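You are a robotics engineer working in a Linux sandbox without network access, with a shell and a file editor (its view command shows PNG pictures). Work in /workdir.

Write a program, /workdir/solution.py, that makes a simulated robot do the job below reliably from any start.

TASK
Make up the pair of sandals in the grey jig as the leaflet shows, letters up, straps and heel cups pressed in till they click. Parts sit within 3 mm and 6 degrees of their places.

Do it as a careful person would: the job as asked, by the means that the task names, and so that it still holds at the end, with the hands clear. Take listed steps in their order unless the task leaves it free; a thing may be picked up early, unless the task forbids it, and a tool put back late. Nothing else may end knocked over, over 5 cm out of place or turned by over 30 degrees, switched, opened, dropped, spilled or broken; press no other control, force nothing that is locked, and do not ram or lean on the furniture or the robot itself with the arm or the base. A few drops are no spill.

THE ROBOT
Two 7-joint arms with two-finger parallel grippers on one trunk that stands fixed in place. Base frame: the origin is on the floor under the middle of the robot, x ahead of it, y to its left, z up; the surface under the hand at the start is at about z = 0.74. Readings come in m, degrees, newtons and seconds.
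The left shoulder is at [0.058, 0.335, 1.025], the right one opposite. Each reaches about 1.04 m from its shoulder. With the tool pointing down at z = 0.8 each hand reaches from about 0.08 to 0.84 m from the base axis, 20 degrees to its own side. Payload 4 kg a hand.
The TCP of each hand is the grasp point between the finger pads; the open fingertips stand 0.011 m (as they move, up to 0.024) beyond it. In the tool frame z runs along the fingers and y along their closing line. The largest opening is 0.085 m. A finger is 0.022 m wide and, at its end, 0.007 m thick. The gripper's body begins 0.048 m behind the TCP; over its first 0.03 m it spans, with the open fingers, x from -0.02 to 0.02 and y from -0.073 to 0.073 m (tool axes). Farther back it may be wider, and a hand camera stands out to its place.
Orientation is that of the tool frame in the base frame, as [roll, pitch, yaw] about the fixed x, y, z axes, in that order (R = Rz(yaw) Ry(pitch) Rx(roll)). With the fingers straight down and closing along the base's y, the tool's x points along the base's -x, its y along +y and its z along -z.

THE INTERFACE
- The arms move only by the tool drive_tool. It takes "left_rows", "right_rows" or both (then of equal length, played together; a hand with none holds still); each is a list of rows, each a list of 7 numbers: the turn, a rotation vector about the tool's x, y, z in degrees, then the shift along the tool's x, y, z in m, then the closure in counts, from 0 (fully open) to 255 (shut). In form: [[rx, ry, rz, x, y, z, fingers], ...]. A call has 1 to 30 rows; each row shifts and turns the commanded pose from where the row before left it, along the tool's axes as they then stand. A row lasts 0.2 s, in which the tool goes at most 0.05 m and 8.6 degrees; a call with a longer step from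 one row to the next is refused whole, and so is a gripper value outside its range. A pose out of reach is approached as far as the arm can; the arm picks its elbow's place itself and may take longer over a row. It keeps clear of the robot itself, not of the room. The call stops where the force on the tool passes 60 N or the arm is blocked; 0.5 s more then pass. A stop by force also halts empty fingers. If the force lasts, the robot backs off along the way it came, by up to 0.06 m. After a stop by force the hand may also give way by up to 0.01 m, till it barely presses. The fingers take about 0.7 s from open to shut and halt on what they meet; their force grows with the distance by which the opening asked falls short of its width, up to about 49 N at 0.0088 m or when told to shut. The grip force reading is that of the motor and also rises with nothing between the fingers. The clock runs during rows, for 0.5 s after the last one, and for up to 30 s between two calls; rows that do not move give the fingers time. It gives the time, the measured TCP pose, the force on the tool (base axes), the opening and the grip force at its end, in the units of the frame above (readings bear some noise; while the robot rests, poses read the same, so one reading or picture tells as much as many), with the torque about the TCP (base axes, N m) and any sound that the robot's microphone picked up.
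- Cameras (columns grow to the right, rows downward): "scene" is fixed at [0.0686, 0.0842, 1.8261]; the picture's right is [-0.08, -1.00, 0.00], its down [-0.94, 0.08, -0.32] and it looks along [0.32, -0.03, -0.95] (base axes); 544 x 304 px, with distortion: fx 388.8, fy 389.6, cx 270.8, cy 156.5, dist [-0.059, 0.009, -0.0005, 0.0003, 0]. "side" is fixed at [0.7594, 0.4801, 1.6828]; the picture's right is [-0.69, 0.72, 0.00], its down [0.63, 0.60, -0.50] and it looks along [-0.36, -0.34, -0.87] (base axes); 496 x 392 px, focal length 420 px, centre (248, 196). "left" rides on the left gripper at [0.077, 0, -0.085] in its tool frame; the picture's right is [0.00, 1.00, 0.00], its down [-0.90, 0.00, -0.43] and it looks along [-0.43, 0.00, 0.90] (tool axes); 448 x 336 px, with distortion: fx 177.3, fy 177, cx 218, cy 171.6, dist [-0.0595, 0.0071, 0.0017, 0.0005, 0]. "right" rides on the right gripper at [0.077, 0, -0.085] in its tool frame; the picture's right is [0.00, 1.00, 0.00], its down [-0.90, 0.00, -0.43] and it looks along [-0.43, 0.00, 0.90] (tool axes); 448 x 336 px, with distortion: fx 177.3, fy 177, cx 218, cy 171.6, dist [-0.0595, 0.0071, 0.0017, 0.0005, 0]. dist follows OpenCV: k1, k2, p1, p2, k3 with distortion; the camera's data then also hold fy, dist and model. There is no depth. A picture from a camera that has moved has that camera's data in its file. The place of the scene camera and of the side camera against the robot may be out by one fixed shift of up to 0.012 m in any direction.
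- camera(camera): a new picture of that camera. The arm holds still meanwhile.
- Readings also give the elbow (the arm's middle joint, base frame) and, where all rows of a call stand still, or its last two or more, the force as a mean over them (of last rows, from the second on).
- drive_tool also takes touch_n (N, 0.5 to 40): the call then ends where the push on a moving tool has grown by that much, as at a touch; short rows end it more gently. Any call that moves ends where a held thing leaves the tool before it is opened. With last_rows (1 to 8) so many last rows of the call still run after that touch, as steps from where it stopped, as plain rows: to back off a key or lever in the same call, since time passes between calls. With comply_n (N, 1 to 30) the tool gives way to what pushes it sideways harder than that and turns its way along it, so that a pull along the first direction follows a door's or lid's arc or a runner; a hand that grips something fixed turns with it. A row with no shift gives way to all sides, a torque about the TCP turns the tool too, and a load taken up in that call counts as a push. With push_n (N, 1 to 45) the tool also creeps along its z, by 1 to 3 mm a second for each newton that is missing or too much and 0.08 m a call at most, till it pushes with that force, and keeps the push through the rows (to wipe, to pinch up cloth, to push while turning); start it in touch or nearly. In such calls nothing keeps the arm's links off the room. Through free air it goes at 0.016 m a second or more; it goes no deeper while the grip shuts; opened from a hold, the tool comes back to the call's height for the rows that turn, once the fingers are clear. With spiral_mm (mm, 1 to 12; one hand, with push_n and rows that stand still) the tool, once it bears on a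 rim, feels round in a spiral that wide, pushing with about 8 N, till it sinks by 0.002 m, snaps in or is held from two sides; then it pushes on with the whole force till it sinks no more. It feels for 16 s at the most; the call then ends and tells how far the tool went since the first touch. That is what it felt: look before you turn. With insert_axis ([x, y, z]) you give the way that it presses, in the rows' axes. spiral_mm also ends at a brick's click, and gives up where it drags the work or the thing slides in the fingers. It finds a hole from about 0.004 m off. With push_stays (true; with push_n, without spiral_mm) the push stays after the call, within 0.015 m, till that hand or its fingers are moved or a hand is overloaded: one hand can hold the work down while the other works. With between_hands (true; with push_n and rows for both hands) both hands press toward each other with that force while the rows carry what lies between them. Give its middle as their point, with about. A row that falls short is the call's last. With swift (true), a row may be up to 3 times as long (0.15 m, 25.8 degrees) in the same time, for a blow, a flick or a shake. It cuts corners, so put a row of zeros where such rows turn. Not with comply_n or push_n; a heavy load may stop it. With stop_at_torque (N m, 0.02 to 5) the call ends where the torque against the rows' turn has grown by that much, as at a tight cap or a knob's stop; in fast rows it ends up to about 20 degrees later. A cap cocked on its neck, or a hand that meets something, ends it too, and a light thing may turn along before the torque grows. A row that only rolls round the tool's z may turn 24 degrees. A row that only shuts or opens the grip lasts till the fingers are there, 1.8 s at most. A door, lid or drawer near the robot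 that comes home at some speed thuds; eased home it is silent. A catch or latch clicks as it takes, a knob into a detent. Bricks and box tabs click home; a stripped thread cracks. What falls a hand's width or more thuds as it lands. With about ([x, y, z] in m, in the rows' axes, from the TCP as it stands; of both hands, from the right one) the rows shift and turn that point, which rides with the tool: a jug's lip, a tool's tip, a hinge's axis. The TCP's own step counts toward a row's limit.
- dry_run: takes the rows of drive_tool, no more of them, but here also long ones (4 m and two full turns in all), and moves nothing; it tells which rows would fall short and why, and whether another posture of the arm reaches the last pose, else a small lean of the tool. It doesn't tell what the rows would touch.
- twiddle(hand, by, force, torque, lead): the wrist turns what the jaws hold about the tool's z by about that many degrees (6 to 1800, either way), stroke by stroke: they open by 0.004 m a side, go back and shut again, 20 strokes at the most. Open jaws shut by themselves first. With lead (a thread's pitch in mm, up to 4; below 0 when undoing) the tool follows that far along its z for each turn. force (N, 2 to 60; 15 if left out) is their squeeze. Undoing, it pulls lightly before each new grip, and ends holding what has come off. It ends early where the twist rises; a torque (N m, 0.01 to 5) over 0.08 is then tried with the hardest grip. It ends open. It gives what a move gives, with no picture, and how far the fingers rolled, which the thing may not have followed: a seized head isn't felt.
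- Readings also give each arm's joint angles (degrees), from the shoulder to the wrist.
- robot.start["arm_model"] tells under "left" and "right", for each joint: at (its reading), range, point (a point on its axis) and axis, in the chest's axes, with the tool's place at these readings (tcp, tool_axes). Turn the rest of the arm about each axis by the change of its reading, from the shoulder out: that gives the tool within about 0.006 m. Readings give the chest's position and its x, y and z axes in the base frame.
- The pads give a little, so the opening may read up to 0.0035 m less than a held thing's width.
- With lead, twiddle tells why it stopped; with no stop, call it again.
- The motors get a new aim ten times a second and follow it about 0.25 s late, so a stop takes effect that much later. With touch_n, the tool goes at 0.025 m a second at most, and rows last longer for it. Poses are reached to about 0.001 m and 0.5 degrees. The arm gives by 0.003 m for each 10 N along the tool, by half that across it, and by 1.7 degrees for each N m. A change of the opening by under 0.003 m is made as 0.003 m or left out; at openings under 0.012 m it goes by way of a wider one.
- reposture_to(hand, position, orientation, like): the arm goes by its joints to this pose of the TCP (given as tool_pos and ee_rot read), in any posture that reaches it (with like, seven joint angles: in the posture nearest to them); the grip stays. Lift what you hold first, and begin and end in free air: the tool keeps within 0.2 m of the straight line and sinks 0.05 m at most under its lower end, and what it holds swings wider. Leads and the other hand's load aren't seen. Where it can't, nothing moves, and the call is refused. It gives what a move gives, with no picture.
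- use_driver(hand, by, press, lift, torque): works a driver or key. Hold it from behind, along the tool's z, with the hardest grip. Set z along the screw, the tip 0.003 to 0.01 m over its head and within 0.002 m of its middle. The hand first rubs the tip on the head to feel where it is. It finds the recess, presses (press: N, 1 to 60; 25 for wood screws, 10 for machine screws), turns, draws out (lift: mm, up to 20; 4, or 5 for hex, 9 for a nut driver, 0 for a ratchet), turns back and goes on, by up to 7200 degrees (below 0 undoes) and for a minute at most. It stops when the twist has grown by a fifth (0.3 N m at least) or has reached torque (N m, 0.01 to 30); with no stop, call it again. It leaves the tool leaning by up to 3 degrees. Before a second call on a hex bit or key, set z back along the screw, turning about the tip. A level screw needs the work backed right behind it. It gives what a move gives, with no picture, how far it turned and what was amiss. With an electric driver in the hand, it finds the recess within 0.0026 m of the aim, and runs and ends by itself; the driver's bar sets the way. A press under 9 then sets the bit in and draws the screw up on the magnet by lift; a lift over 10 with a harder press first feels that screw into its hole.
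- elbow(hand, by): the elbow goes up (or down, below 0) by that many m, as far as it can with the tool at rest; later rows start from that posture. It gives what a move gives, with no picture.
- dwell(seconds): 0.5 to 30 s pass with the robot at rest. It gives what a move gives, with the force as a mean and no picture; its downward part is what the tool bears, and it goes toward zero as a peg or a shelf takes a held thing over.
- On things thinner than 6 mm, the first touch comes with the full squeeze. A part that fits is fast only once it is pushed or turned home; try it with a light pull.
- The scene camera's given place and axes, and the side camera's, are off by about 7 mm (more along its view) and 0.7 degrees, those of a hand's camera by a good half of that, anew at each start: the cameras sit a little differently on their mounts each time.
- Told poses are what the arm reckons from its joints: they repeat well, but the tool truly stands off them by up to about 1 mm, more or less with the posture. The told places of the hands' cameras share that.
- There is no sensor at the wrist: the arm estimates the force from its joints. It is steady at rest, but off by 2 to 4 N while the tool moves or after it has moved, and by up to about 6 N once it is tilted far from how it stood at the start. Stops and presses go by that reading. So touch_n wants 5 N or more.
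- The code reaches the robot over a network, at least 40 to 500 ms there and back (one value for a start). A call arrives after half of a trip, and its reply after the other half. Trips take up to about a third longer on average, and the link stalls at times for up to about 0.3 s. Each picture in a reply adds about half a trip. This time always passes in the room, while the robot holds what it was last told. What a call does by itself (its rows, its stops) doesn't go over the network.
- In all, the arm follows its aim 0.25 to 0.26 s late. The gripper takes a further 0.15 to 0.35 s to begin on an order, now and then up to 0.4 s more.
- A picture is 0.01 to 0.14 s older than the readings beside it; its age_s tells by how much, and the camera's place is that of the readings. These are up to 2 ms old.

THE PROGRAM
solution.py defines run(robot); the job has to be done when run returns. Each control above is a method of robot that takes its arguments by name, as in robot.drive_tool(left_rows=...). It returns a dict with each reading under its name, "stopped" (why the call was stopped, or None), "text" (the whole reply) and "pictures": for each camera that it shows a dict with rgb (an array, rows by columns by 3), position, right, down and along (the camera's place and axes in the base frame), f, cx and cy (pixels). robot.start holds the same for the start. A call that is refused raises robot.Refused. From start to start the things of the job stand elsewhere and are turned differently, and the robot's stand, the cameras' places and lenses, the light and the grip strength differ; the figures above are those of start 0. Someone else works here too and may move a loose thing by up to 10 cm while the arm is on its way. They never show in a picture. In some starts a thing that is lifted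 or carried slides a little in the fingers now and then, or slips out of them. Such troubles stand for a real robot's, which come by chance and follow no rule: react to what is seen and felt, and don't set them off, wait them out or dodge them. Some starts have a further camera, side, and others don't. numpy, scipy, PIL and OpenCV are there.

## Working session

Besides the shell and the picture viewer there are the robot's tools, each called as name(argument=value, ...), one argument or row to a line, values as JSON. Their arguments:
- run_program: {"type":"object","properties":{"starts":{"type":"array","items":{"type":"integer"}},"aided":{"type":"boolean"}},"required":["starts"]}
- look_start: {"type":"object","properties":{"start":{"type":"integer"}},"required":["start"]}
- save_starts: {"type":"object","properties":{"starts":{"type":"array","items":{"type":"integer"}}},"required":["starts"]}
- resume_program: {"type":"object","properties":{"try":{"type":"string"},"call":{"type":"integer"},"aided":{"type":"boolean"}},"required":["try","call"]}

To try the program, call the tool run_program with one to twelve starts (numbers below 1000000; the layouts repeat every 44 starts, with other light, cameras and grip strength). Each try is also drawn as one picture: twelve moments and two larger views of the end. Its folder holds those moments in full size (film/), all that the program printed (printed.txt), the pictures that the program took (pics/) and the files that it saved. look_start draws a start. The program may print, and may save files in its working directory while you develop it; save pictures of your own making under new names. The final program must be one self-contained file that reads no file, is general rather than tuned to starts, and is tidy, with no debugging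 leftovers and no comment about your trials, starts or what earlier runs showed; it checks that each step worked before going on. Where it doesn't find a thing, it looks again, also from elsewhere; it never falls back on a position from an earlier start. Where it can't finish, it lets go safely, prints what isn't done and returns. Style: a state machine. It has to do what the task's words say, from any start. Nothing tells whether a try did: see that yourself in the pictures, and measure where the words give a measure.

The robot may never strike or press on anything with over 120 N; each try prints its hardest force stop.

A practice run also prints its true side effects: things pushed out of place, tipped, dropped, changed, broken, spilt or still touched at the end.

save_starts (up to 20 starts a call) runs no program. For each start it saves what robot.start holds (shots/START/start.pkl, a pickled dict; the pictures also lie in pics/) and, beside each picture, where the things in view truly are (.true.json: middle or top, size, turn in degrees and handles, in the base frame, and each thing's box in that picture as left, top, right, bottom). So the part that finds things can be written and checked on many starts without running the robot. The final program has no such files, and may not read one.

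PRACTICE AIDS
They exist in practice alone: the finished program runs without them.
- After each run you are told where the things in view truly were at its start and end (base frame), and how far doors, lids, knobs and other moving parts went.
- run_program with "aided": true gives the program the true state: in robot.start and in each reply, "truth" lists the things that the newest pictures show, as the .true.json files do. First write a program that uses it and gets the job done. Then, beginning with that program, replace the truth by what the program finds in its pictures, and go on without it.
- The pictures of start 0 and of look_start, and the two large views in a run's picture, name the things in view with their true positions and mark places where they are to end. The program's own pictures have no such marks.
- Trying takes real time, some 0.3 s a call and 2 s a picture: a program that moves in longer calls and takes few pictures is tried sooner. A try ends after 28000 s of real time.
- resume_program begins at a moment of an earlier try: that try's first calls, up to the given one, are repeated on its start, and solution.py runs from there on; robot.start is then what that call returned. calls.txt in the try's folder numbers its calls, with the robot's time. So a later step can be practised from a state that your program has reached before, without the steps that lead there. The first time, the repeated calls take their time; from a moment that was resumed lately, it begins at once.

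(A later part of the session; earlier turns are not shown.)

```bash
cd /workdir; ls; wc -l src/*.py; cat mk.sh; tools/E 030 | head -100
```

```text
dev
mk.sh
pics
runs
shots
solution.py
src
start0
tools
v
  131 src/00_head.py
  299 src/10_shapes.py
  301 src/20_vision.py
  116 src/30_find.py
  145 src/35_scene.py
  155 src/50_arm.py
  222 src/60_plan.py
  395 src/70_job.py
 1764 total
#!/bin/sh
cd /workdir; cat src/*.py dev/trace.py > solution.py; python3 -m py_compile solution.py && python3 -m pyflakes solution.py 2>/dev/null; rm -rf __pycache__
== 030_start30
#113 [outsole right] INJECT left the
#127 [outsole right] refit right outsole True sup 1.00 n3 moved 21.1/0 -> [ 0.6 -62.4 12.2] r[ 0.3 -0.1 -0.3] err [ 0
#355 [cushion left] INJECT left the
#369 [cushion left] refit cushion False sup 0.01 n3 moved 0.0/0 -> [-47.6 162. 49.2] r[ 1. 0.4 -25. ] err [ 8.1 -102.7 43.5]
#387 [cushion left] INJECT left the
#401 [cushion left] refit cushion False sup 0.08 n3 moved 0.0/0 -> [-62.3 62.7 48.8] r[ -0.1 -0.1 -45.1] err [-22.5 -79. 43.1]
#567 [red strap right] INJECT left the
#581 [red strap right] refit red strap False sup 0.02 n3 moved 0.0/0 -> [ -76.5 -312.1 85.9] r[ 4.9 47.7 11.7] err [18.8 53.3 66.5]
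#787 [blue strap left] INJECT left the
#801 [blue strap left] refit blue strap True sup 0.91 n3 moved 24.2/1 -> [-19.7 62.2 33.5] r[ -1. 1.2 -179.9] err 
#881 [heel cup left] INJECT left the
#883 [heel cup left] LAY_ASIDE [heel cup of the left sandal] heel cup [-112.5 324.6 22.3] r[ 0.4 0.1 -90.2]
#883 [heel cup left] INJECT left the
#897 [heel cup left] refit heel cup False sup 0.00 n3 moved 0.0/0 -> [ 27.9 220.8 20.5] r[ -1.3 0.4 -60.3] err [100.7 32.7 -6.3]
#915 [heel cup left] INJECT left the
#929 [heel cup left] refit heel cup False sup 0.06 n3 moved 0.0/0 -> [-58.6 227.3 60.7] r[118.9 105.2 -9.3] err [-2.9 3.6 35.9]
#967 [heel cup left] refit heel cup False sup 0.21 n3 moved 0.0/0 -> [ 45.6 268.2 11.2] r[ 69.1 68.9 -69.4] err [ 0.3 18.6 4.8]
#1074 [heel cup right] hold sup 0.83 slid [-4.2 0. 0.2] rot [-0. -0.3 -0.1] -> [-49.2 -62.1 
== 030_start31
#151 [outsole right] INJECT left the
#165 [outsole right] refit right outsole False sup 0.21 n3 moved 0.0/0 -> [ -0.7 -61.7 32.6] r[-0.2 0.1 -0.1] err [-19.2 51.2 16. ]
#183 [outsole right] #183 238s r dr4 [ 47. -117.2 56.6] t17 h2 w37.4 g0 F[ 1. -2. -1.] j7 -31 stopped in row 4 (right hand): the held thing left the tool; 
#195 [outsole right] refit right outsole False sup 0.35 n3 moved 0.0/0 -> [ 15.8 -108.2 31.8] r[16.5 0.8 -3.4] err [ 1.3 -12.9 10.9]
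#313 [midsole right] INJECT left the
#327 [midsole right] refit right midsole True sup 1.00 n3 moved 21.4/1 -> [ 0.3 -62.1 18.3] r[-0. -0. -0.7] err [ 0
#455 [cushion left] INJECT left the
#469 [cushion left] refit cushion False sup 0.04 n3 moved 0.0/0 -> [-63.2 62.2 45.6] r[ 0. 0.1 60. ] err [38.3 23.2 27.9]
#589 [red strap left] INJECT left the
#603 [red strap left] refit red strap False sup 0.00 n3 moved 0.0/0 -> [ 46. 213.4 30.3] r[-69.1 -69.1 -69.1] err [-3.5 38.1 14.6]
#673 [red strap right] INJECT left the
#687 [red strap right] refit red strap False sup 0.00 n3 moved 0.0/0 -> [ 14.4 -62.8 62. ] r[ 23.6 -0.9 178.4] err [44.8 -0.7 26.5]
#843 [yellow strap right] INJECT left the
#857 [yellow strap right] refit yellow strap False sup 0.01 n3 moved 0.0/0 -> [ 22.8 -230.3 30.6] r[ 46.6 80.8 -46.8] err [ 6.3 -31.4 15.5]
#888 [yellow strap right] #888 reposture_to REFUSED it found no way there; nothing moved
#1081 [heel cup right] INJECT left the
#1095 [heel cup right] refit heel cup False sup 0.01 n3 moved 0.0/0 -> [ -86.7 -265.4 64.4] r[ -0. 0.2 -59.9] err [29.5 72.2 34.4]
== 030_start33
#375 [cushion left] INJECT left the
#377 [cushion left] #377 496s l dr8 [-100.6 164.1 101.3] t11 h-21 w32.0 g0 F[-0. -0. -1.] j7 -34 heard: thud
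#378 [cushion left] #378 497s l dr2 [-100.7 164. 101.4] t11 h-20 w36.0 g0 F[-0. 0. -1.] j7 -34 heard: thud, thud
#389 [cushion left] refit cushion False sup 0.03 n3 moved 0.0/0 -> [-100.8 164.2 81.3] r[ 0.5 0.4 -5.7] err [ 53.4 620.2 75.8]
#389 [cushion left] SURVEY [cushion of the left sandal] cushion [-100.8 164.2 81.3] r[ 0.5 0.4 -5.7]
#447 [cushion left] INJECT left the
#461 [cushion left] refit cushion False sup 0.02 n3 moved 0.0/0 -> [-68.1 27.1 82. ] r[-0.2 0.2 73.4] err [ 30.6 106.2 58.4]
#461 [cushion left] SURVEY [cushion of the left sandal] cushion [-68.1 27.1 82. ] r[-0.2 0.2 73.4]
#549 [cushion right] SURVEY [cushion of the right sandal] cushion [-63. 62. 29.] r[0. 0. 0.]
#589 [cushion right] SURVEY [cushion of the right sandal] cushion [-63. 62. 29.] r[0. 0. 0.]
#628 [cushion right] SURVEY [cushion of the right sandal] cushion [-63. 62. 29.] r[0. 0. 0.]
#667 [cushion right] SURVEY [cushion of the right sandal] cushion [-63. 62. 29.] r[0. 0. 0.]
#706 [cushion right] SURVEY [cushion of the right sandal] cushion [-63. 62. 29.] r[0. 0. 0.]
#745 [cushion right] SURVEY [cushion of the right sandal] cushion [-63. 62. 29.] r[0. 0. 0.]
#784 [cushion right] SURVEY [cushion of the right sandal] cushion [-63. 62. 29.] r[0. 0. 0.]
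#823 [cushion right] SURVEY [cushion of the right sandal] cushion [-63. 62. 29.] r[0. 0. 0.]
#862 [cushion right] SURVEY [cushion of the right sandal] cushion [-63. 62. 29.] r[0. 0. 0.]
#901 [cushion right] SURVEY [cushion of the right sandal] cushion [-63. 62. 29.] r[0. 0. 0.]
#940 [cushion right] SURVEY [cushion of the right sandal] cushion [-63. 62. 29.] r[0. 0. 0.]
#979 [cushion right] SURVEY [cushion of the right sandal] cushion [-63. 62. 29.] r[0. 0. 0.]
#1018 [cushion right] SURVEY [cushion of the right sandal] cushion [-63. 62. 29.] r[0. 0. 0.]
#1057 [cushion right] SURVEY [cushion of the right sandal] cushion [-63. 62. 29.] r[0. 0. 0.]
#1096 [cushion right] SURVEY [cushion of the right sandal] cushion [-63. 62. 29.] r[0. 0. 0.]
#1135 [cushion right] SURVEY [cushion of the right sandal] cushion [-63. 62. 29.] r[0. 0. 0.]
#1174 [cushion right] SURVEY [cushion of the right sandal] cushion [-63. 62. 29.] r[0. 0. 0.]
#1213 [cushion right] SURVEY [cushion of the right sandal] cushion [-63. 62. 29.] r[0. 0. 0.]
#1252 [cushion right] SURVEY [cushion of the right sandal] cushion [-63. 62. 29.] r[0. 0. 0.]
#1291 [cushion right] SURVEY [cushion of the right sandal] cushion [-63. 62. 29.] r[0. 0. 0.]
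== 030_start34
#165 [midsole left] #165 254s l dr8 [26.8 62.7 57.5] t0 h-5 w59.2 g0 F[ 0. -0. -1.] j7 -52 stopped in row 8 (left hand): the held thing left the tool; 
#177 [midsole left] refit left midsole False sup 0.19 n3 moved 0.0/0 -> [-1.4 62.8 42.4] r[ 0. 0.2 -0.3] err [-23.8 -91.4 29.4]
#213 [midsole left] SURVEY [midsole of the left sandal] left midsole [ 22.3 155.2 12.6] r[23. -1.7 7.9]
#298 [midsole left] SURVEY [midsole of the left sandal] left midsole [ 21.6 154.9 11.6] r[22.8 -1.4 7.9]
#382 [midsole left] SURVEY [midsole of the left sandal] left midsole [ 22.5 155.2 12.5] r[23. -1.6 7.9]
== 030_start35
#689 [red strap right] #689 reposture_to REFUSED it found no way there; nothing moved
#731 [yellow strap left] INJECT left the
#745 [yellow strap left] refit yellow strap False sup 0.03 n3 moved 0.0/0 -> [-29.4 117.9 61.4] r[ 0.6 -2. 150.1] err [17.2 -5.5 50.3]
#813 [yellow strap right] INJECT left the
#827 [yellow strap right] refit yellow strap False sup 0.03 n3 moved 0.0/0 -> [-66.6 -93.3 73. ] r[-45.2 28.4 30.7] err [30. 21.9 59.6]
#895 [blue strap left] INJECT left the
#909 [blue strap left] refit blue strap False sup 0.01 n3 moved 0.0/0 -> [-36.1 97.8 61.8] r[ -0.1 -1. 165. ] err [ 3.5 -61.5 62.3]
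#927 [blue strap left] INJECT left the
#941 [blue strap left] refit blue strap False sup 0.01 n3 moved 0.0/0 -> [ 29.3 189.3 39.8] r[-79.4 -62.4 -78.6] err [19.8 11.6 17.5]
#1111 [heel cup right] INJECT left the
#1125 [heel cup right] refit heel cup False sup 0.00 n3 moved 0.0/0 -> [ -76.4 -215.5 64.1] r[ 0.3 0.2 -44.6] err [26.3 81.6 34.8]
== 030_start37
#64 [outsole left] INJECT left the
#78 [outsole left] refit left outsole False sup 0.13 n3 moved 0.0/0 -> [ 0.3 61.4 33.5] r[-0.3 0.1 0.1] err [ -9.9 -20. 13.4]
#96 [outsole left] INJECT left the
#110 [outsole left] refit left outsole True sup 0.98 n3 moved 21.1/0 -> [ 0.6 62. 10.9] r[ 0.1 -0.3 0.1] err [-0.8 -
#237 [midsole right] #237 277s r dr4 [ 78.3 -291.7 61.2] t0 h5 w57.3 g0 F[ 1. 1. -1.] j7 -38 stopped in row 4 (right hand): the held thing left the tool; 
#249 [midsole right] refit right midsole False sup 0.14 n3 moved 0.0/0 -> [ 50.5 -291.8 45.9] r[ 0. -0.1 0. ] err [ 1.2 -0.6 26.2]
#267 [midsole right] INJECT left the
#281 [midsole right] refit right midsole True sup 1.00 n3 moved 14.4/6 -> [ 0.7 -61.6 25.8] r[ 3.2 -4.5 0.8] err [ 1
#548 [red strap left] INJECT left the
#562 [red strap left] refit red strap False sup 0.00 n3 moved 0.0/0 -> [ 23.3 332.7 31.8] r[-90.7 -52.4 -91. ] err [29.7 30.3 16.2]
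#681 [yellow strap left] INJECT left the
#695 [yellow strap left] refit yellow strap False sup 0.02 n3 moved 0.0/0 -> [-125.4 86. 81.2] r[-61.3 -73.6 -83.8] err [29.7 7.5 74.4]
#788 [yellow strap left] LAY_ASIDE [yellow strap of the left sandal] yellow strap [12.1 60.9 53.3] r[ 0.2 0.5 180. ]
#981 [blue strap right] INJECT left the
#995 [blue strap right] refit blue strap False sup 0.06 n3 moved 0.0/0 -> [ -57.4 -152.6 62.1] r[ 2. -2. 36.9] err [ 4.1 4.1 63.3]
```

```bash
cd /workdir; cat src/70_job.py
```

```text
# ---------------------------------------------------------------- the job

@dataclass(eq=False)
class Step:
    """One part's place on one sandal."""
    side: str
    name: str
    goal: np.ndarray
    depth: float  # how far the part sinks from where its guides begin
    least_drop: float  # how far above its place it is let go
    most_drop: float
    forces: tuple  # with which it is pressed, one after the other, till it is home
    clicks: bool
    part: Part = None
    tries: int = 0
    presses: int = 0  # since its part was last picked up

    def __str__(self):
        return f"{self.name.removeprefix(self.side + ' ')} of the {self.side} sandal"

    def has_begun(self, part):
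        """Whether the part sits in its guides, so that it only needs pressing."""
        offset = inverse(self.goal) @ part.shape.twin(part.pose, self.goal)
        lead = moved(offset, (0, 0, part.shape.vertices[:, 2].min() / 2))
        return (length(lead[:2]) < 3.5 and offset[2, 3] < max(self.depth - 2.5, self.least_drop)
                and length(rotation_vector(offset)) < 500 / part.shape.radius)


def leaflet_steps():
    """The steps in the leaflet's order. The table gives the name, x and z of the place, and the rest."""
    pegged = 32, 18, 0, 10, (22, 34, 45), True
    table = [("{} outsole", 0, 12, 12, 0, 6.5, (10, 22), False),
             ("{} midsole", 0, 18, 13, 0, 3.5, (10, 22), False),
             ("{} footbed", 0, 24, 7, 0, 3, (10, 22), False),
             ("cushion", Sole.CUSHION_HOLE, 29, 8, 9, 12, (10, 22, 34, 45), False),
             ("red strap", 46, *pegged), ("yellow strap", 13, *pegged), ("blue strap", -20, *pegged),
             ("heel cup", -44, *pegged)]
    return [Step(side, name.format(side), shift(x, SIDE[side] * SANDAL_Y, z), *rest)
            for name, x, z, *rest in table for side in HANDS]


class State(Enum):
    FIND_BENCH = auto()
    SURVEY = auto()
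    CHOOSE = auto()
    APPROACH = auto()
    PICK = auto()
    CARRY = auto()
    ALIGN = auto()
    LOWER = auto()
    LAY_ASIDE = auto()
    SET_DOWN = auto()
    RELEASE = auto()
    INSPECT = auto()
    PRESS = auto()
    FINISH = auto()
    END = auto()


class Job:
    """The state machine. Each state has a method of its name, which gives the next state."""
    MOST_TRIES = 20
    TOUCH = 10.0
    SEARCH = np.vstack([0 * Z, ring(0, 0, 0, -1.5, 4)[[0, 2, 1, 3]], ring(0, 0, 0, 3, 8)])  # aims after each snag

    def __init__(self, robot):
        self.robot = robot
        self.arms = [Arm(robot, hand) for hand in HANDS]
        self.scene, self.steps = Scene(), leaflet_steps()
        self.surveys = 0
        self.failures = []  # arms with the tool poses at which they failed in this step
        self.arm = None  # the arm that is out over the bench
        self.part = self.plan = None  # what is being moved, and how
        self.hold = None  # its pose in the tool's frame while it is held
        self.snags = 0  # how often it has failed to go in since it was picked

    @property
    def step(self):
        return next((step for step in self.steps if step.part is None), None)

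    @property
    def fitting(self):
        """Whether the plan takes the part onto the sandal rather than to a free spot."""
        return length((self.plan.goal - self.step.goal)[:3, 3]) < 10

    def run(self):
        state = State.FIND_BENCH
        while state is not State.END:
            try:
                state = getattr(self, state.name.lower())()
            except self.robot.Refused as refusal:
                print("The robot refused a call:", refusal)
                state = State.END if state is State.FINISH else State.FINISH
        for step in self.steps:
            if step.part is None:
                print("Not done:", step)

    # ---- helpers

    def use(self, arm):
        """Makes this arm the one at work. The other goes to its rest, as does one with a tangled wrist."""
        if self.arm and (self.arm is not arm or self.arm.tangled):
            if not any(self.travel(self.arm.resting_pose @ turn(Z, heading)) for heading in (0, 90, -90, 180)):
                self.arm.follow([shift(Z * max(0, 200 - self.arm.pose[2, 3])) @ self.arm.pose])
            self.arm.rest()
        self.arm = arm

    def use_for(self, tool):
        """Puts to work an arm that reaches the tool pose, by preference the one that is out."""
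        self.use(min(self.arms, key=lambda arm: arm.strain(tool) + 2 * (arm is not self.arm)))

    def load(self, hold):
        return None if hold is None else moved(hold, thinned(self.part.shape.cloud, 6))

    def travel(self, end, then=()):
        """Takes the tool over everything to a pose from which it can go on to further ones."""
        relief = self.scene.relief(None if self.hold is None else self.part)
        for route in routes(self.arm, None, end, relief, self.load(self.hold)):
            if self.arm.can_follow([*route, *then]):
                return self.arm.follow(route) and length((self.arm.pose - end)[:3, 3]) < 8
        return False

    def look_from(self, poses):
        """Pictures from those of the tool poses that can be reached, raised clear of everything."""
        self.use(self.arm)
        views, relief = [], self.scene.relief()
        rooms = np.min([hand_room(relief, np.array(poses), opening, 8) for opening in (0, OPEN / 2, OPEN)], axis=0)
        for pose, room in zip(poses, rooms):
            if self.travel(self.arm.within_reach(shift(Z * max(0, 13 - room)) @ pose)):
                self.arm.grip(OPEN)
                views.append(self.arm.look())
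        return views

    def tour(self, arm):
        """Pictures of the arm's half of the bench; each survey takes them from other places."""
        self.use(arm)
        side, variant = SIDE[arm.hand], self.surveys % 3
        heading, sideways, height = ((0, 0, 235), (-40, 40, 215), (40, -35, 260))[variant]
        stations = [(-60, y, 0) for y in (450, 260, 70)] + [(80, y, 15) for y in (70, 260, 450)]
        return self.look_from([shift(x, side * (y + sideways), height) @ turn(Y, -tilt) @ turn(Z, side * heading)
                               @ DOWN @ shift(-CAMERA_MOUNT[:3, 3]) for x, y, tilt in stations])

    def look_around(self, poses, place):
        """Finds the loose parts about a place afresh."""
        views = self.look_from(poses)
        near = [part for part in self.scene.loose() if length(part.centre - place) < 60 + part.shape.radius]
        if len(views) > 1:
            self.scene.update([part for part in near if part is self.part or len(views_of(part.centre, views)) > 1], views)
        return views

    def check_hold(self):
        """Measures how the part sits in the fingers; gives the picture, or None if they are empty."""
        if not self.arm.holds:
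            return None
        view = self.arm.look()
        self.hold = fit_hold(self.part.shape, self.hold, view)
        self.part.pose = view.tool @ self.hold
        return view

    def place_of(self, step, view):
        """The step's goal as this very picture shows it, going by the footbed or else by the jig."""
        base = next((part for part in self.scene.named(f"{step.side} footbed") if part.fitted), None)
        shape, nominal = (base.shape, base.pose) if base else (BENCH, ORIGIN)
        pose, edges = fit(shape, nominal, [view], self.scene.screens(step.goal[:3, 3], base), (5, 4) + FINE, LEVEL)
        goal = pose @ inverse(nominal) @ step.goal
        return goal if edges.support() > 0.5 and length((goal - step.goal)[:3, 3]) < 5 else step.goal

    def in_the_way(self, part, goal):
        """The loose parts that lie on the part or about its goal."""
        itself, there = (Relief([Part(part.name, pose)], floor=-99) for pose in (part.pose, goal))
        return [other for other in self.scene.loose(but=part)
                if np.sum((other.cloud[:, 2] > itself.under(other.cloud) + 3) & (itself.under(other.cloud) > 0)) > 15
                or np.any(there.under(other.cloud, 16) > 0)]

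    def plan_step(self, part, without=None):
        """The plan that fits the part or, where that is easier, first lays it down afresh."""
        planner = Planner(self.scene, part, self.arms, self.failures, without)
        direct = planner.plan(part.pose, self.step.goal, self.step.most_drop)
        parking = None if direct and direct.cost < 3 else planner.parking(self.step)
        return parking if parking and (not direct or parking.cost - 0.5 < direct.cost) else direct

    def failed_at(self, tool):
        self.failures.append((self.arm, tool))

    # ---- states

    def find_bench(self):
        views = [View(self.robot.start["pictures"][arm.hand], arm.camera, arm.opening) for arm in self.arms]
        for arm in self.arms:
            arm.rest()
            views.append(arm.look())
        while self.surveys < 3:
            guess, views = guess_bench(views), []
            for arm in self.arms:
                arm.camera.bench = arm.camera.bench @ guess
            tours = [self.tour(arm) for arm in self.arms]
            self.surveys += 1
            views = sum(tours, [])
            if all(tour and calibrate(arm.camera, tour) for arm, tour in zip(self.arms, tours)):
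                self.scene.leaflet = find_leaflet(views)
                self.scene.update([], views)
                return State.CHOOSE
        print("The jig was not found.")
        return State.FINISH

    def survey(self):
        views = sum((self.tour(arm) for arm in sorted(self.arms, key=lambda arm: arm is not self.arm)), [])
        self.surveys += 1
        self.scene.update(self.scene.loose(), views)
        return State.CHOOSE

    def choose(self):
        step = self.step
        if step is None or step.tries >= self.MOST_TRIES:
            return State.FINISH
        step.tries += 1
        parts = [part for part in self.scene.named(step.name) if not part.fitted]
        for self.part in parts:
            if step.has_begun(self.part) and step.presses < 2:
                return State.PRESS
        if not parts or step.tries % 6 == 0:
            return State.SURVEY
        part = max(parts, key=lambda part: SIDE[step.side] * part.centre[1] + 999 * within(JIG * (1, 1, 9), part.centre))
        obstacles = self.in_the_way(part, step.goal)
        if not obstacles:
            self.part, self.plan = part, self.plan_step(part)
            if self.plan:
                return State.APPROACH
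            obstacles = (other for other in self.scene.loose(but=part)
                         if min(length(other.centre - [part.centre, step.goal[:3, 3]])) < 150
                         and self.plan_step(part, without=other))
        for self.part in obstacles:
            later = next(later for later in self.steps if later.name == self.part.name and later.part is None)
            self.plan = Planner(self.scene, self.part, self.arms, self.failures).parking(later, away=60)
            if self.plan:
                return State.APPROACH
        self.part = part
        return State.INSPECT

    def approach(self):
        """Goes to the part, looks at it closely and settles the plan."""
        part, plan, before = self.part, self.plan, self.part.pose
        self.use(plan.arm)
        tool = before @ plan.grasp
        offsets = (-50, 45, -45), (-50, -45, -45), (0, 0, -STANDOFF)
        views = self.look_around([tool @ shift(offset) for offset in offsets], part.centre)
        if part not in self.scene.parts:
            return State.SURVEY if self.scene.missing(part.name) else State.CHOOSE
        distance, angle = part.shape.difference(part.pose, before)
        if distance > 8 or angle > 25:
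            return State.CHOOSE
        planner = Planner(self.scene, part, [self.arm], self.failures)
        most_drop = self.step.most_drop if self.fitting else part.shape.parking_drop
        self.plan = len(views) > 1 and planner.plan(part.pose, plan.goal, most_drop, tool)
        if self.plan:
            self.arm.grip(self.plan.opening)
        if not self.plan or not self.travel(part.pose @ self.plan.grasp @ shift(0, 0, -STANDOFF)):
            self.failed_at(tool)
            return State.CHOOSE
        tool = part.pose @ self.plan.grasp
        ways = routes(self.arm, tool, self.plan.release, planner.relief, self.load(inverse(self.plan.grasp)))
        if not any(self.arm.can_follow([tool, *way]) for way in ways):
            self.failed_at(self.plan.release if self.arm.can_follow([tool]) else tool)
            return State.CHOOSE
        return State.PICK

    def pick(self):
        arm, tool = self.arm, self.part.pose @ self.plan.grasp
        arm.follow([tool @ shift(0, 0, -STANDOFF + 4)])
        if arm.feel([tool @ shift(0, 0, -12), tool], self.TOUCH) < 2.5:
            width = self.plan.width - self.part.shape.give
            arm.grip(max(0, width - self.part.shape.squeeze))
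            if arm.holds and width - 10 < arm.opening < width + 4:
                self.hold, self.snags, self.step.presses = inverse(arm.pose) @ self.part.pose, 0, 0
                self.hold[1, 3] = inverse(self.plan.grasp)[1, 3]  # the jaws have centred it
                if arm.follow([shift(Z * 25) @ arm.pose], stride=8) and arm.holds:
                    return State.CARRY
                if arm.holds:
                    arm.feel([shift(Z * 3) @ tool], self.TOUCH)
        self.failed_at(tool)
        return State.RELEASE

    def carry(self):
        lift = self.step.depth + 9 if self.fitting else self.plan.drop + 16
        if self.travel(shift(Z * lift) @ self.plan.goal @ inverse(self.hold)):
            return State.ALIGN
        if not self.arm.holds:
            return State.RELEASE
        self.failed_at(self.plan.release)
        return State.LAY_ASIDE

    def align(self):
        """Brings the held part right over its goal, as one picture shows them both."""
        plan, relief = self.plan, self.scene.relief(self.part)
        for _ in range(4):
            view = self.check_hold()
            if view is None:
                return State.SET_DOWN
            if self.fitting:
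                place = shift(self.SEARCH[self.snags]) @ self.place_of(self.step, view)
                plan.goal = self.part.shape.twin(place, self.part.pose)
            plan.grasp = inverse(self.hold)
            room = hand_room(relief, np.array([plan.goal @ plan.grasp]), self.arm.opening)[0]
            plan.drop = max(-room, self.step.least_drop if self.fitting else 0)
            if self.fitting and plan.drop > max(self.step.most_drop + 2, self.step.depth - 5):
                return State.LAY_ASIDE
            above = shift(Z * max(plan.drop + 4, self.step.depth + 4 if self.fitting else 12)) @ plan.goal
            distance, angle = self.part.shape.difference(self.part.pose, above)
            self.arm.follow([above @ plan.grasp], stride=10)
            if distance < 3.5 and angle < 2 + 100 / self.part.shape.radius ** 1.2:
                break
        return State.LOWER

    def lower(self):
        above = self.arm.pose
        short = self.arm.feel([shift(Z * (above[2, 3] - self.plan.release[2, 3] - 2)) @ self.plan.release,
                               self.plan.release], self.TOUCH)
        for _ in range(5 if self.fitting and self.step.least_drop and short < 1.5 else 0):
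            if length((self.arm.pose - self.plan.release)[:2, 3]) > 0.4:
                self.arm.follow([self.plan.release])
        if not self.fitting or short < 1.5 or self.plan.drop + short < self.step.depth - 5:
            return State.RELEASE
        self.snags += 1
        self.arm.follow([above], stride=8)
        return State.ALIGN if self.snags < len(self.SEARCH) else State.LAY_ASIDE

    def lay_aside(self):
        """Finds a free spot for a part that cannot go where it was meant to."""
        self.snags += 1
        held = [np.array([value]) for value in (inverse(self.hold), self.plan.width, self.plan.opening, 0.0)]
        planner = Planner(self.scene, self.part, [self.arm], self.failures)
        plan = self.snags < len(self.SEARCH) + 4 and planner.parking(held=held)
        if plan:
            self.plan = plan
            return State.CARRY
        return State.SET_DOWN

    def set_down(self):
        """Lowers what may be in the fingers onto whatever is under it."""
        if self.arm.holds:
            self.arm.feel([shift(Z * -self.arm.pose[2, 3]) @ self.arm.pose], self.TOUCH)
        return State.RELEASE

    def release(self):
        if self.hold is not None:
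            self.part.pose, self.hold = self.arm.pose @ self.hold, None
        self.arm.grip(self.plan.opening)
        self.arm.follow([self.arm.pose @ shift(0, 0, -STANDOFF)], stride=15)
        return State.INSPECT

    def inspect(self):
        """Sees where the part has come to rest."""
        place = self.part.centre
        poses = [shift(place + offset) @ DOWN for offset in ((-60, 45, 55), (-60, -45, 55), (-10, 0, 55))]
        self.use_for(poses[-1])
        self.look_around(poses, place)
        return State.SURVEY if self.part not in self.scene.parts and self.scene.missing(self.part.name) else State.CHOOSE

    def press(self):
        """Presses the part home with the shut fingertips, and checks its height and its click."""
        step, part = self.step, self.part
        tips = DOWN @ shift(0, 0, -fingertip(0))
        first = shift(moved(part.shape.twin(part.pose, step.goal), part.shape.top)) @ tips
        home = shift(moved(step.goal, part.shape.top)) @ tips
        self.use_for(home)
        arm = self.arm
        arm.grip(0)
        if not self.travel(shift(Z * 22) @ first, [home]):
            return State.SURVEY
        step.presses += 1
        arm.follow([shift(Z * 8) @ first])
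        arm.feel([first, shift(Z * -4) @ home], self.TOUCH)
        for force in step.forces:
            arm.stay(6, push_n=force)
            seated = -2 < arm.pose[2, 3] - home[2, 3] < 3.2 and (arm.clicked or not step.clicks)
            if seated:
                break
        arm.follow([shift(Z * 25) @ arm.pose], stride=15)
        if not seated:
            return State.INSPECT
        step.part, part.fitted, part.pose = part, True, step.goal
        arm.clicked, self.failures = False, []
        return State.CHOOSE

    def finish(self):
        """Sets down whatever is still held, and takes the hands away."""
        if self.hold is not None:
            self.set_down()
            self.release()
        self.use(None)
        return State.END


def run(robot):
    Job(robot).run()
```

```bash
cd /workdir; cat src/00_head.py src/10_shapes.py
```

```text
"""Makes up the pair of sandals in the jig, step by step as the leaflet shows.

The hand cameras find the bench and fit a model of each part to their pictures. A planner
picks a grasp that is clear of the surroundings both where the part lies and where it goes;
a part that cannot be fitted from where it lies is first laid down afresh. A state machine
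(class Job) runs the steps and checks each of them. Lengths are in mm, angles in degrees.
"""
import itertools
from contextlib import suppress
from dataclasses import dataclass
from enum import Enum, auto
from functools import cached_property, lru_cache

import cv2
import numpy as np
from scipy.interpolate import CubicSpline
from scipy.spatial import ConvexHull
from scipy.spatial.transform import Rotation

HANDS = ("left", "right")
SIDE = {"left": 1, "right": -1}
X, Y, Z = np.eye(3)
ORIGIN = np.eye(4)
AHEAD = np.array([530.0, 0.0, 740.0])  # the work surface in front of the robot, in its base frame


# ---------------------------------------------------------------- geometry

def shift(*offset):
    """The pose that only shifts, by a vector or by x, y, z."""
    pose = np.eye(4)
    pose[:3, 3] = np.ravel(offset)
    return pose


def turn(axis, degrees=1.0):
    """The pose that only turns, by the rotation vector axis * degrees."""
    pose = np.eye(4)
    pose[:3, :3] = cv2.Rodrigues(np.radians(degrees) * np.asarray(axis, float))[0]
    return pose


def frame(x, y, z, origin):
    pose = np.eye(4)
    pose[:3] = np.column_stack([x, y, z, origin])
    return pose


def inverse(pose):
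    return np.linalg.inv(pose)


def rigid(pose):
    """The pose with its axes set square and to unit length."""
    left, _, right = np.linalg.svd(pose[:3, :3])
    return frame(*(left @ right).T, pose[:3, 3])


def moved(pose, points):
    """The points as a pose, or each of an array of poses, puts them."""
    origin = pose[:3, 3] if pose.ndim == 2 else pose[:, None, :3, 3]
    return np.asarray(points) @ np.swapaxes(pose[..., :3, :3], -1, -2) + origin


def unit(vectors):
    return vectors / (np.linalg.norm(vectors, axis=-1, keepdims=True) + 1e-12)


def length(vectors):
    return np.linalg.norm(vectors, axis=-1)


def angle_between(a, b):
    return np.degrees(np.arccos(np.clip(np.sum(a * b, axis=-1), -1, 1)))


def rotation_vector(pose):
    return Rotation.from_matrix(pose[..., :3, :3]).as_rotvec(degrees=True)


def nudged(pose, step, pivot):
    """The pose turned by step[:3] about the pivot and shifted by step[3:]."""
    return shift(pivot + step[3:]) @ turn(step[:3]) @ shift(-pivot) @ pose


def wrapped(degrees):
    return (degrees + 180) % 360 - 180


def box(xs, ys, zs):
    """An upright box as its lowest and its highest corner."""
    return np.sort(np.array([xs, ys, zs], float).T, axis=0)


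def corners(limits):
    return np.array(list(itertools.product(*limits.T)))


def lattice(limits, pitch):
    """Points that fill a box, about a pitch apart."""
    axes = [np.linspace(low, high, int(np.ceil((high - low) / pitch)) + 1) for low, high in limits.T]
    return np.stack(np.meshgrid(*axes, indexing="ij"), axis=-1).reshape(-1, 3)


def within(limits, points):
    return np.all((points > limits[0]) & (points < limits[1]), axis=-1)


def depth_in(boxes, points):
    """How deep the deepest of the points is in any of the boxes."""
    return np.minimum(points[:, None] - boxes[:, 0], boxes[:, 1] - points[:, None]).min(axis=2).max()


def ring(x, y, z, radius, count=12):
    angles = np.linspace(0, 2 * np.pi, count, endpoint=False)
    return np.column_stack([x + radius * np.cos(angles), y + radius * np.sin(angles), np.full(count, z)])


def thinned(points, pitch):
    """One of the points from each cell of a grid."""
    return points[np.unique(np.floor(points / pitch), axis=0, return_index=True)[1]]


def behind_boxes(eye, points, boxes):
    """Which of the points the boxes hide from the eye."""
    rays = points - eye
    crossings = (boxes[None] - eye) / np.where(rays == 0, 1e-9, rays)[:, None, None]
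    enter, leave = crossings.min(axis=2).max(axis=2), crossings.max(axis=2).min(axis=2)
    return ((enter < leave) & (leave > 0) & (enter < 1)).any(axis=1)


# ---------------------------------------------------------------- shapes of the things

def marks_along(path, face=Z, contrast=0, pitch=4.0):
    """Edge marks along a path on a face, as rows of point, outward direction, face normal and
    contrast. Outward is to the right of the path; contrast is 1 where the outside is the
    brighter side, -1 where it is the darker one and 0 where it is just another colour."""
    path = np.asarray(path, float)
    run = np.r_[0, np.cumsum(length(np.diff(path, axis=0)))]
    count = max(1, round(run[-1] / pitch))
    stations = (np.arange(count) + 0.5) * run[-1] / count
    leg = np.searchsorted(run, stations) - 1
    along = unit(path[leg + 1] - path[leg])
    points = path[leg] + along * (stations - run[leg])[:, None]
    return np.column_stack([points, np.cross(along, face), np.tile([*face, contrast], (count, 1))])


def hole_marks(x, y, z, radius, count=8, contrast=1):
    return np.column_stack([ring(x, y, z, radius, count), ring(0, 0, 0, 1, count),
                            np.tile([*Z, contrast], (count, 1))])


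def rim_marks(limits, pitch):
    """Marks round the top of a box, whose edges are slightly bevelled."""
    (x0, y0, _), (x1, y1, z) = limits - (0, 0, 0.7)
    return marks_along([(x0, y0, z), (x1, y0, z), (x1, y1, z), (x0, y1, z), (x0, y0, z)], pitch=pitch)


GLYPHS = {"left": [[(0.5, 0.3), (-0.4, 0.3)], [(-0.5, 0.2), (-0.5, -0.3)]],
          "right": [[(-0.5, 0.3), (-0.1, 0.3)], [(0.1, 0.3), (0.4, 0.3)], [(0.5, 0.2), (0.5, -0.12)],
                    [(0.34, -0.32), (0.16, -0.32)], [(0, 0.2), (0, 0.1)], [(-0.16, -0.09), (-0.5, -0.34)]]}


def letter_marks(side, centre, height, stroke, contrast):
    marks = []
    for line in GLYPHS[side]:
        ends = centre + height * np.column_stack([line, (0, 0)])
        for path in (ends, ends[::-1]):
            edge = marks_along(path, contrast=contrast, pitch=height / 10)
            edge[:, :3] += edge[:, 3:6] * stroke / 2
            marks.append(edge)
    return np.vstack(marks)


@dataclass
class Pinch:
    """A place where the jaws can close on a part."""
    patch: list  # points that the pads should cover
    axis: np.ndarray  # the closing line
    reach: float  # how far to either side the part belongs between the jaws
    cost: float = 0.0
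    pitches: range = range(-180, 180, 5)  # turns of the tool about the closing line
    asides: tuple = (-7, -3.5, 0, 3.5, 7)  # shifts of the tool across the fingers


class Shape:
    """A rigid thing of convex pieces. It is fitted by its edge marks or else by its colour's outline."""
    creases = np.zeros((0, 10))  # edge marks within that outline
    symmetries = np.array([ORIGIN])
    least_support = 0.45  # the share of its edges that has to show for the thing to count as seen
    lyings = ((ORIGIN,),)  # how it is turned when laid down; later groups are makeshifts
    parking_drop = 4.0  # how far it may fall then
    give = 0.0  # how far it is squashed in the grip
    squeeze = 9.0  # how much farther the fingers are told to close

    def __init__(self, pieces, colour=None, marks=None):
        self.pieces, self.colour, self.marks = pieces, colour, marks
        self.vertices = np.vstack(pieces)
        self.starts = np.cumsum([0] + [len(piece) for piece in pieces])
        self.centre = (self.vertices.min(axis=0) + self.vertices.max(axis=0)) / 2
        self.radius = length(self.vertices - self.centre).max()
        self.boxes = np.array([(piece.min(axis=0), piece.max(axis=0)) for piece in pieces])

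    @cached_property
    def cloud(self):
        """Points all over the surface."""
        points = []
        for piece in self.pieces:
            for a, b, c in piece[ConvexHull(piece).simplices]:
                steps = int(max(length(b - a), length(c - a), length(c - b)) / 1.5) + 1
                i, j = np.tril_indices(steps + 1)
                points.append(a + np.outer(i - j, b - a) / steps + np.outer(j, c - a) / steps)
        return thinned(np.vstack(points), 1.5)

    @cached_property
    def body(self):
        """The points that stay out in the open when the thing's pegs are in their holes."""
        return self.cloud[self.cloud[:, 2] > -5.1]

    def twin(self, pose, like):
        """Of the poses in which the thing looks just as in this one, the nearest to another."""
        twins = pose @ self.symmetries
        return twins[np.sum(twins[:, :3, :3] * like[:3, :3], axis=(1, 2)).argmax()]

    def difference(self, pose, other):
        """The distance and the angle between two poses."""
        change = inverse(other) @ self.twin(pose, other)
        return length(moved(change, self.centre) - self.centre), length(rotation_vector(change))


PEG_LENGTH = 18.0
PEG_RADIUS = 2.2


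def peg(x, y):
    return np.vstack([ring(x, y, 0, PEG_RADIUS, 10), ring(x, y, 3 - PEG_LENGTH, PEG_RADIUS, 10),
                      ring(x, y, -PEG_LENGTH, 0.7, 10)])


def mirrored_spline(half, count):
    """Points and directions of a curve through rows that begin with y, and their mirror images."""
    half = np.array(half, float)
    other = half[-2::-1].copy()
    other[:, 0] *= -1
    curve = CubicSpline(np.linspace(0, 1, 2 * len(half) - 1), np.vstack([half, other]))
    stations = np.linspace(0, 1, count)
    return curve(stations), curve(stations, 1)


class Strap(Shape):
    """An arch over y with z up and the origin between the undersides of its two collars."""
    BAND, THICKNESS = 14.0, 3.0
    symmetries = np.array([ORIGIN, turn(Z, 180)])
    lyings = ((turn(Y, 90),), (turn(Y, 50), turn(Y, 130)), (turn(X, 40) @ turn(Y, 90), turn(X, -40) @ turn(Y, 90)))

    def __init__(self, colour, arch):
        points, slopes = mirrored_spline(arch, 21)
        self.line = np.insert(points, 0, 0, axis=1)
        self.normals = unit(np.cross(np.insert(slopes, 0, 0, axis=1), X))
        self.span = arch[0][0]
        sections = [[point + normal * self.THICKNESS * a + X * self.BAND * b
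                     for a in (-0.5, 0.5) for b in (-0.5, 0.5)]
                    for point, normal in zip(self.line, self.normals)]
        pieces = [np.array(a + b) for a, b in zip(sections, sections[1:])]
        for y in (-self.span, self.span):
            pieces += [corners(box((-7, 7), (y - 3.5, y + 3.5), (0, 3.5))), peg(0, y)]
        super().__init__(pieces, colour)
        bulge = self.line[self.line[:, 1].argmax(), 2]
        self.pinches = [Pinch([(x, 0, bulge + z) for x in (-5, 0, 5) for z in (-6, -2, 2)], Y, 40)]
        self.pinches += [Pinch([self.line[i] + X * x for x in (-4, 0, 4)], self.normals[i], 6.5, 0.9)
                         for i in range(2, 19, 2)]
        self.top = self.line[10] + Z * self.THICKNESS / 2


class Cup(Shape):
    """A wall that is open toward x, with the origin under its rim between the two front pegs."""
    THICKNESS = 3.0
    PEGS = ((0, 18.75), (0, -18.75), (-40.5, 0))
    lyings = ((ORIGIN,), (turn(Y, 90), turn(Y, -90)), (turn(X, 90), turn(X, -90)))

    def __init__(self, rim):
        self.line, slopes = (rows[:, [1, 0, 2]] for rows in mirrored_spline(rim, 21))
        self.normals = unit(np.cross(slopes, Z))
        sections = [[point * (1, 1, height) + normal * self.THICKNESS * a for a in (-0.5, 0.5) for height in (0, 1)]
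                    for point, normal in zip(self.line, self.normals)]
        pieces = [np.array(a + b) for a, b in zip(sections, sections[1:])]
        for x, y in self.PEGS:
            pieces += [np.vstack([ring(x, y, 0, 3.5, 8), ring(x, y, 3, 3.5, 8)]), peg(x, y)]
        super().__init__(pieces, "green")
        self.pinches = [Pinch([(x, 0, z) for x in (-18, -12, -6) for z in (6, 12, 18)], Y, 40)]
        self.pinches += [Pinch([self.line[i] - Z * z for z in (3, 8, 13)], self.normals[i], 6.5, 0.9)
                         for i in range(2, 19, 4)]
        self.top = self.line[10]


class Cushion(Shape):
    """A disc about z with the origin in its middle."""
    symmetries = np.array([turn(X, flip) @ turn(Z, spin) for flip in (0, 180) for spin in range(0, 360, 15)])
    lyings = ((ORIGIN,), (turn(Y, 40),))
    give = 2.2

    def __init__(self):
        rings = [ring(0, 0, z, radius, 24) for z, radius in ((-5, 11.3), (-4.4, 11.9), (4.4, 11.9), (5, 11.3))]
        super().__init__([np.vstack(rings)], "orange")
        self.pinches = [Pinch([Z * z for z in (-1.5, 0, 1.5)], axis, 20, pitches=range(-180, 180, 10))
                        for axis in ring(0, 0, 0, 1, 24)[:12]]
        self.creases = np.vstack([hole_marks(0, 0, 4.7, 11.6, 36, 0) * (1, 1, s, 1, 1, 1, 1, 1, s, 1) for s in (1, -1)])
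        self.top = 5 * Z


class Sole(Shape):
    """One layer, toe toward x, with the origin under its middle."""
    # x, outer edge and inner edge of a left sole
    OUTLINE = ((-92.5, 4.5, -4.5), (-91, 8.9, -8.9), (-89, 11.6, -11.6), (-85, 14.7, -14.7),
               (-79, 17.7, -17.6), (-71, 20.4, -20.1), (-59, 23.2, -21.9), (-44, 26.3, -22.6),
               (-29, 29.2, -22.2), (-19, 30.9, -22.7), (-9, 32.3, -24.0), (1, 33.7, -27.1),
               (11, 34.9, -31.1), (21, 35.0, -33.6), (31, 34.0, -34.6), (41, 32.4, -34.8),
               (51, 29.6, -34.1), (61, 25.6, -32.0), (71, 19.9, -29.1), (79, 14.9, -26.0),
               (86, 8.7, -21.9), (90, 4.0, -18.5), (92.5, -1.5, -12.5))
    PEG_HOLES = ((46, 24.5), (13, 23.45), (-20, 18.5), (-44, 18.75))
    DOWELS = ((-33, 0), (68, -9))
    CUSHION_HOLE = -63
    least_support = 0.78
    parking_drop = 20.0

    def __init__(self, side, layer, thickness, colour):
        self.layer, self.thickness = layer, thickness
        sign, top = SIDE[side], thickness
        self.outline = np.array([(x, *sorted((sign * a, sign * b))) for x, a, b in self.OUTLINE])
        pieces = [np.array([(x, y, z) for x, *ys in pair for y in ys for z in (0, top)])
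                  for pair in zip(self.outline, self.outline[1:])]
        path = [(x, low, top) for x, low, _ in self.outline]
        path += [(x, high, top) for x, _, high in self.outline[::-1]]
        upper = marks_along(path + path[:1])
        lower = np.column_stack([upper[:, :3] - Z * top, np.tile(-Z, (len(upper), 1)), upper[:, 3:6], upper[:, 9]])
        black = colour == "black"
        self.letter = letter_marks(side, np.array([14, 0, top]), 22, 4 if black else 3, -1 if black else 1)
        marks = [upper, lower, self.letter]
        if black:
            pieces += [np.vstack([ring(x, sign * y, z, 2.5, 6) for z in (top, 19)]) for x, y in self.DOWELS]
        else:
            marks += [hole_marks(x, s * y, top, 2.65) for x, y in self.PEG_HOLES for s in (1, -1)]
            marks += [hole_marks(-84.5, 0, top, 2.65)] + [hole_marks(x, sign * y, top, 3) for x, y in self.DOWELS]
        if layer == "footbed":
            marks.append(hole_marks(self.CUSHION_HOLE, 0, top, 12.4, 16, 0))
        super().__init__(pieces, colour, np.vstack(marks))
        if black:
            self.give, self.squeeze = 27.0, 3.0
        self.pinches = [self.pinch(x, sign * skew, roll, cost + abs(roll) / 12)
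                        for x, skew, cost in ((28, -5, 0), (-25, 3, 0.8), (-48, 4, 1.3), (46, -9, 1.3))
                        for roll in (0, 4, -4, 9, -9, 16, -16, 24, -24)]
        self.top = np.array([14, 0, top])

    def pinch(self, x, skew, roll, cost):
        """A pinch across the sole. If it is rolled, its patch is on the edge nearer the fingertips."""
        edge = np.interp(x, self.outline[:, 0], self.outline[:, 2 if roll > 0 else 1])
        heights = (3.5, 4.5, 5.5) if self.give else (1.5, 3.5, 5.5)  # shutting fingers reach deeper
        patch = moved(shift(x, 0, 0) @ turn(Z, skew), [(along, edge, z) for along in (-7, 0, 7) for z in heights])
        return Pinch(patch, (turn(Z, skew) @ turn(X, roll))[:3, 1], 90, cost, range(-20, 21, 5), (0,))


SHAPES = {
    "cushion": Cushion(),
    "red strap": Strap("red", [(24.5, 2), (25.1, 9.4), (22.7, 15.6), (17, 20.3), (8.8, 23), (0, 23.8)]),
    "yellow strap": Strap("yellow", [(23.45, 2), (24.1, 12.4), (22.3, 20.5), (17.3, 27.3), (8.9, 31.6), (0, 32.9)]),
    "blue strap": Strap("blue", [(18.5, 2), (21.4, 16.2), (21.2, 27.3), (17.3, 35.4), (9.8, 40.4), (0, 42.1)]),
    "heel cup": Cup([(19.4, 3.4, 14), (20.3, -8, 20.3), (19.7, -20, 24.7), (15.4, -31.2, 28), (8.2, -38, 29.5),
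                     (0, -40.5, 30)]),
}
LAYERS = {"outsole": (6, "black"), "midsole": (6, "white"), "footbed": (8, "cork")}
SHAPES.update({f"{side} {layer}": Sole(side, layer, *LAYERS[layer]) for layer in LAYERS for side in HANDS})

# The bench, with the origin on its top under the middle of the jig and x toward the leaflet.
SANDAL_Y = 62.0
SANDAL_TOP = 32.0
JIG = box((-115, 115), (-125, 125), (0, 12))
HOLDERS = [box((-150, -74), (s * 152, s * 432), (0, 15)) for s in (1, -1)]
RACKS = [box((-30, 122), (s * 155, s * 429), (0, 8)) for s in (1, -1)]
REST_ROWS = [s * y for y in (190, 291.5, 393) for s in (1, -1)]
RESTS = [box((x - 6, x + 6), (y - 15, y + 15), (0, 20)) for x in (-10, 98) for y in REST_ROWS]
PINS = [box((x - 4, x + 4), (s * y - 4, s * y + 4), (0, 24)) for s in (1, -1)
        for x, y in ((97, 47.5), (58.5, 25), (55.5, 95), (-68, 36.5), (-68, 88.5), (-97, 62))]
FIXTURES = np.array([JIG] + HOLDERS + RACKS + RESTS + PINS)
BENCH_TOP = box((-183, 200), (-467, 467), (-20, 0))
SOLIDS = np.array([*FIXTURES, box((-500, 500), (-900, 900), (0, 0))]) - [50 * Z, 0 * Z]
WORK_AREA = box((-230, 260), (-600, 600), (-25, 110))
NEIGHBOURS = [box((-180, 400), (600, 790), (0, 150)), box((-180, 85), (-790, -508), (0, 40)),
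              box((110, 400), (-790, -640), (0, 260))]  # other people's things, to be kept clear of
LEAFLET_SLOPE, LEAFLET_HEIGHT = 1.9, 280.0
BENCH = Shape([corners(limits) for limits in FIXTURES], marks=np.vstack(
    [rim_marks(JIG, 6)] + [rim_marks(limits, 8) for limits in HOLDERS + RACKS]
    + [letter_marks(side, np.array([0, SIDE[side] * SANDAL_Y, 12]), 30, 4, 1) for side in HANDS]))

# The gripper, in the tool frame.
OPEN = 85.0
PAD_HALF_WIDTH, FINGER_THICKNESS = 11.0, 13.0
TIP_BOXES, FRONT_BOXES = 6, 13
CAMERA_MOUNT = shift(77, 0, -85) @ turn(Y, -25.5) @ turn(Z, 90)


def fingertip(opening):
    """How far the fingertips stand beyond the tool's centre point at this opening."""
    return np.sqrt(57.5 ** 2 - (opening / 2 - 5.5) ** 2) - 35.0


def gripper_boxes(opening):
    """The boxes that make up the hand: first the fingertips, then the rest of what its camera sees."""
    tip, half = fingertip(opening), opening / 2
    fingers = [((-11, 11), (half, half + 7.5), (tip - 38, tip)),
               ((-8, 8), (half, half + 10.5), (tip - 38, tip - 3)),
               ((-8, 8), (half, half + 13), (tip - 38, tip - 8)),
               ((-19.5, 19.5), (half, half + 16), (tip - 56, tip - 38)),
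               ((-14, 14), (half, half + 33), (tip - 62, tip - 38)),
               ((-19.5, 19.5), (half * 0.55, half / 2 + 57), (-95, tip - 56))]
    boxes = [box(xs, np.multiply(ys, s), zs) for xs, ys, zs in fingers for s in (1, -1)]
    return np.array(boxes + [box((-20, 20), (-42, 42), (-100, -48)), box((-38, 38), (-38, 38), (-260, -98)),
                             box((-53, -24), (-18, 18), (-123, -84)), box((55, 105), (-22, 22), (-120, -76)),
                             box((0, 88), (-47, 47), (-172, -138)), box((-55, 55), (-55, 55), (-360, -260))])


def pad_shape(opening):
    """The light grey sides of the two fingertips, which face the hand's camera."""
    tip, marks = fingertip(opening), []
    for s in (1, -1):
        low, high = sorted((s * (opening / 2 + 2.0), s * (opening / 2 + 7.3)))
        path = [(11, low, tip - 10), (11, low, tip - 35.3), (11, high, tip - 35.3), (11, high, tip - 10)]
        marks += [marks_along(leg, X, -1, 1.5) for leg in zip(path, path[1:])]
    return Shape([corners(limits) for limits in gripper_boxes(opening)[:2]], marks=np.vstack(marks))
```

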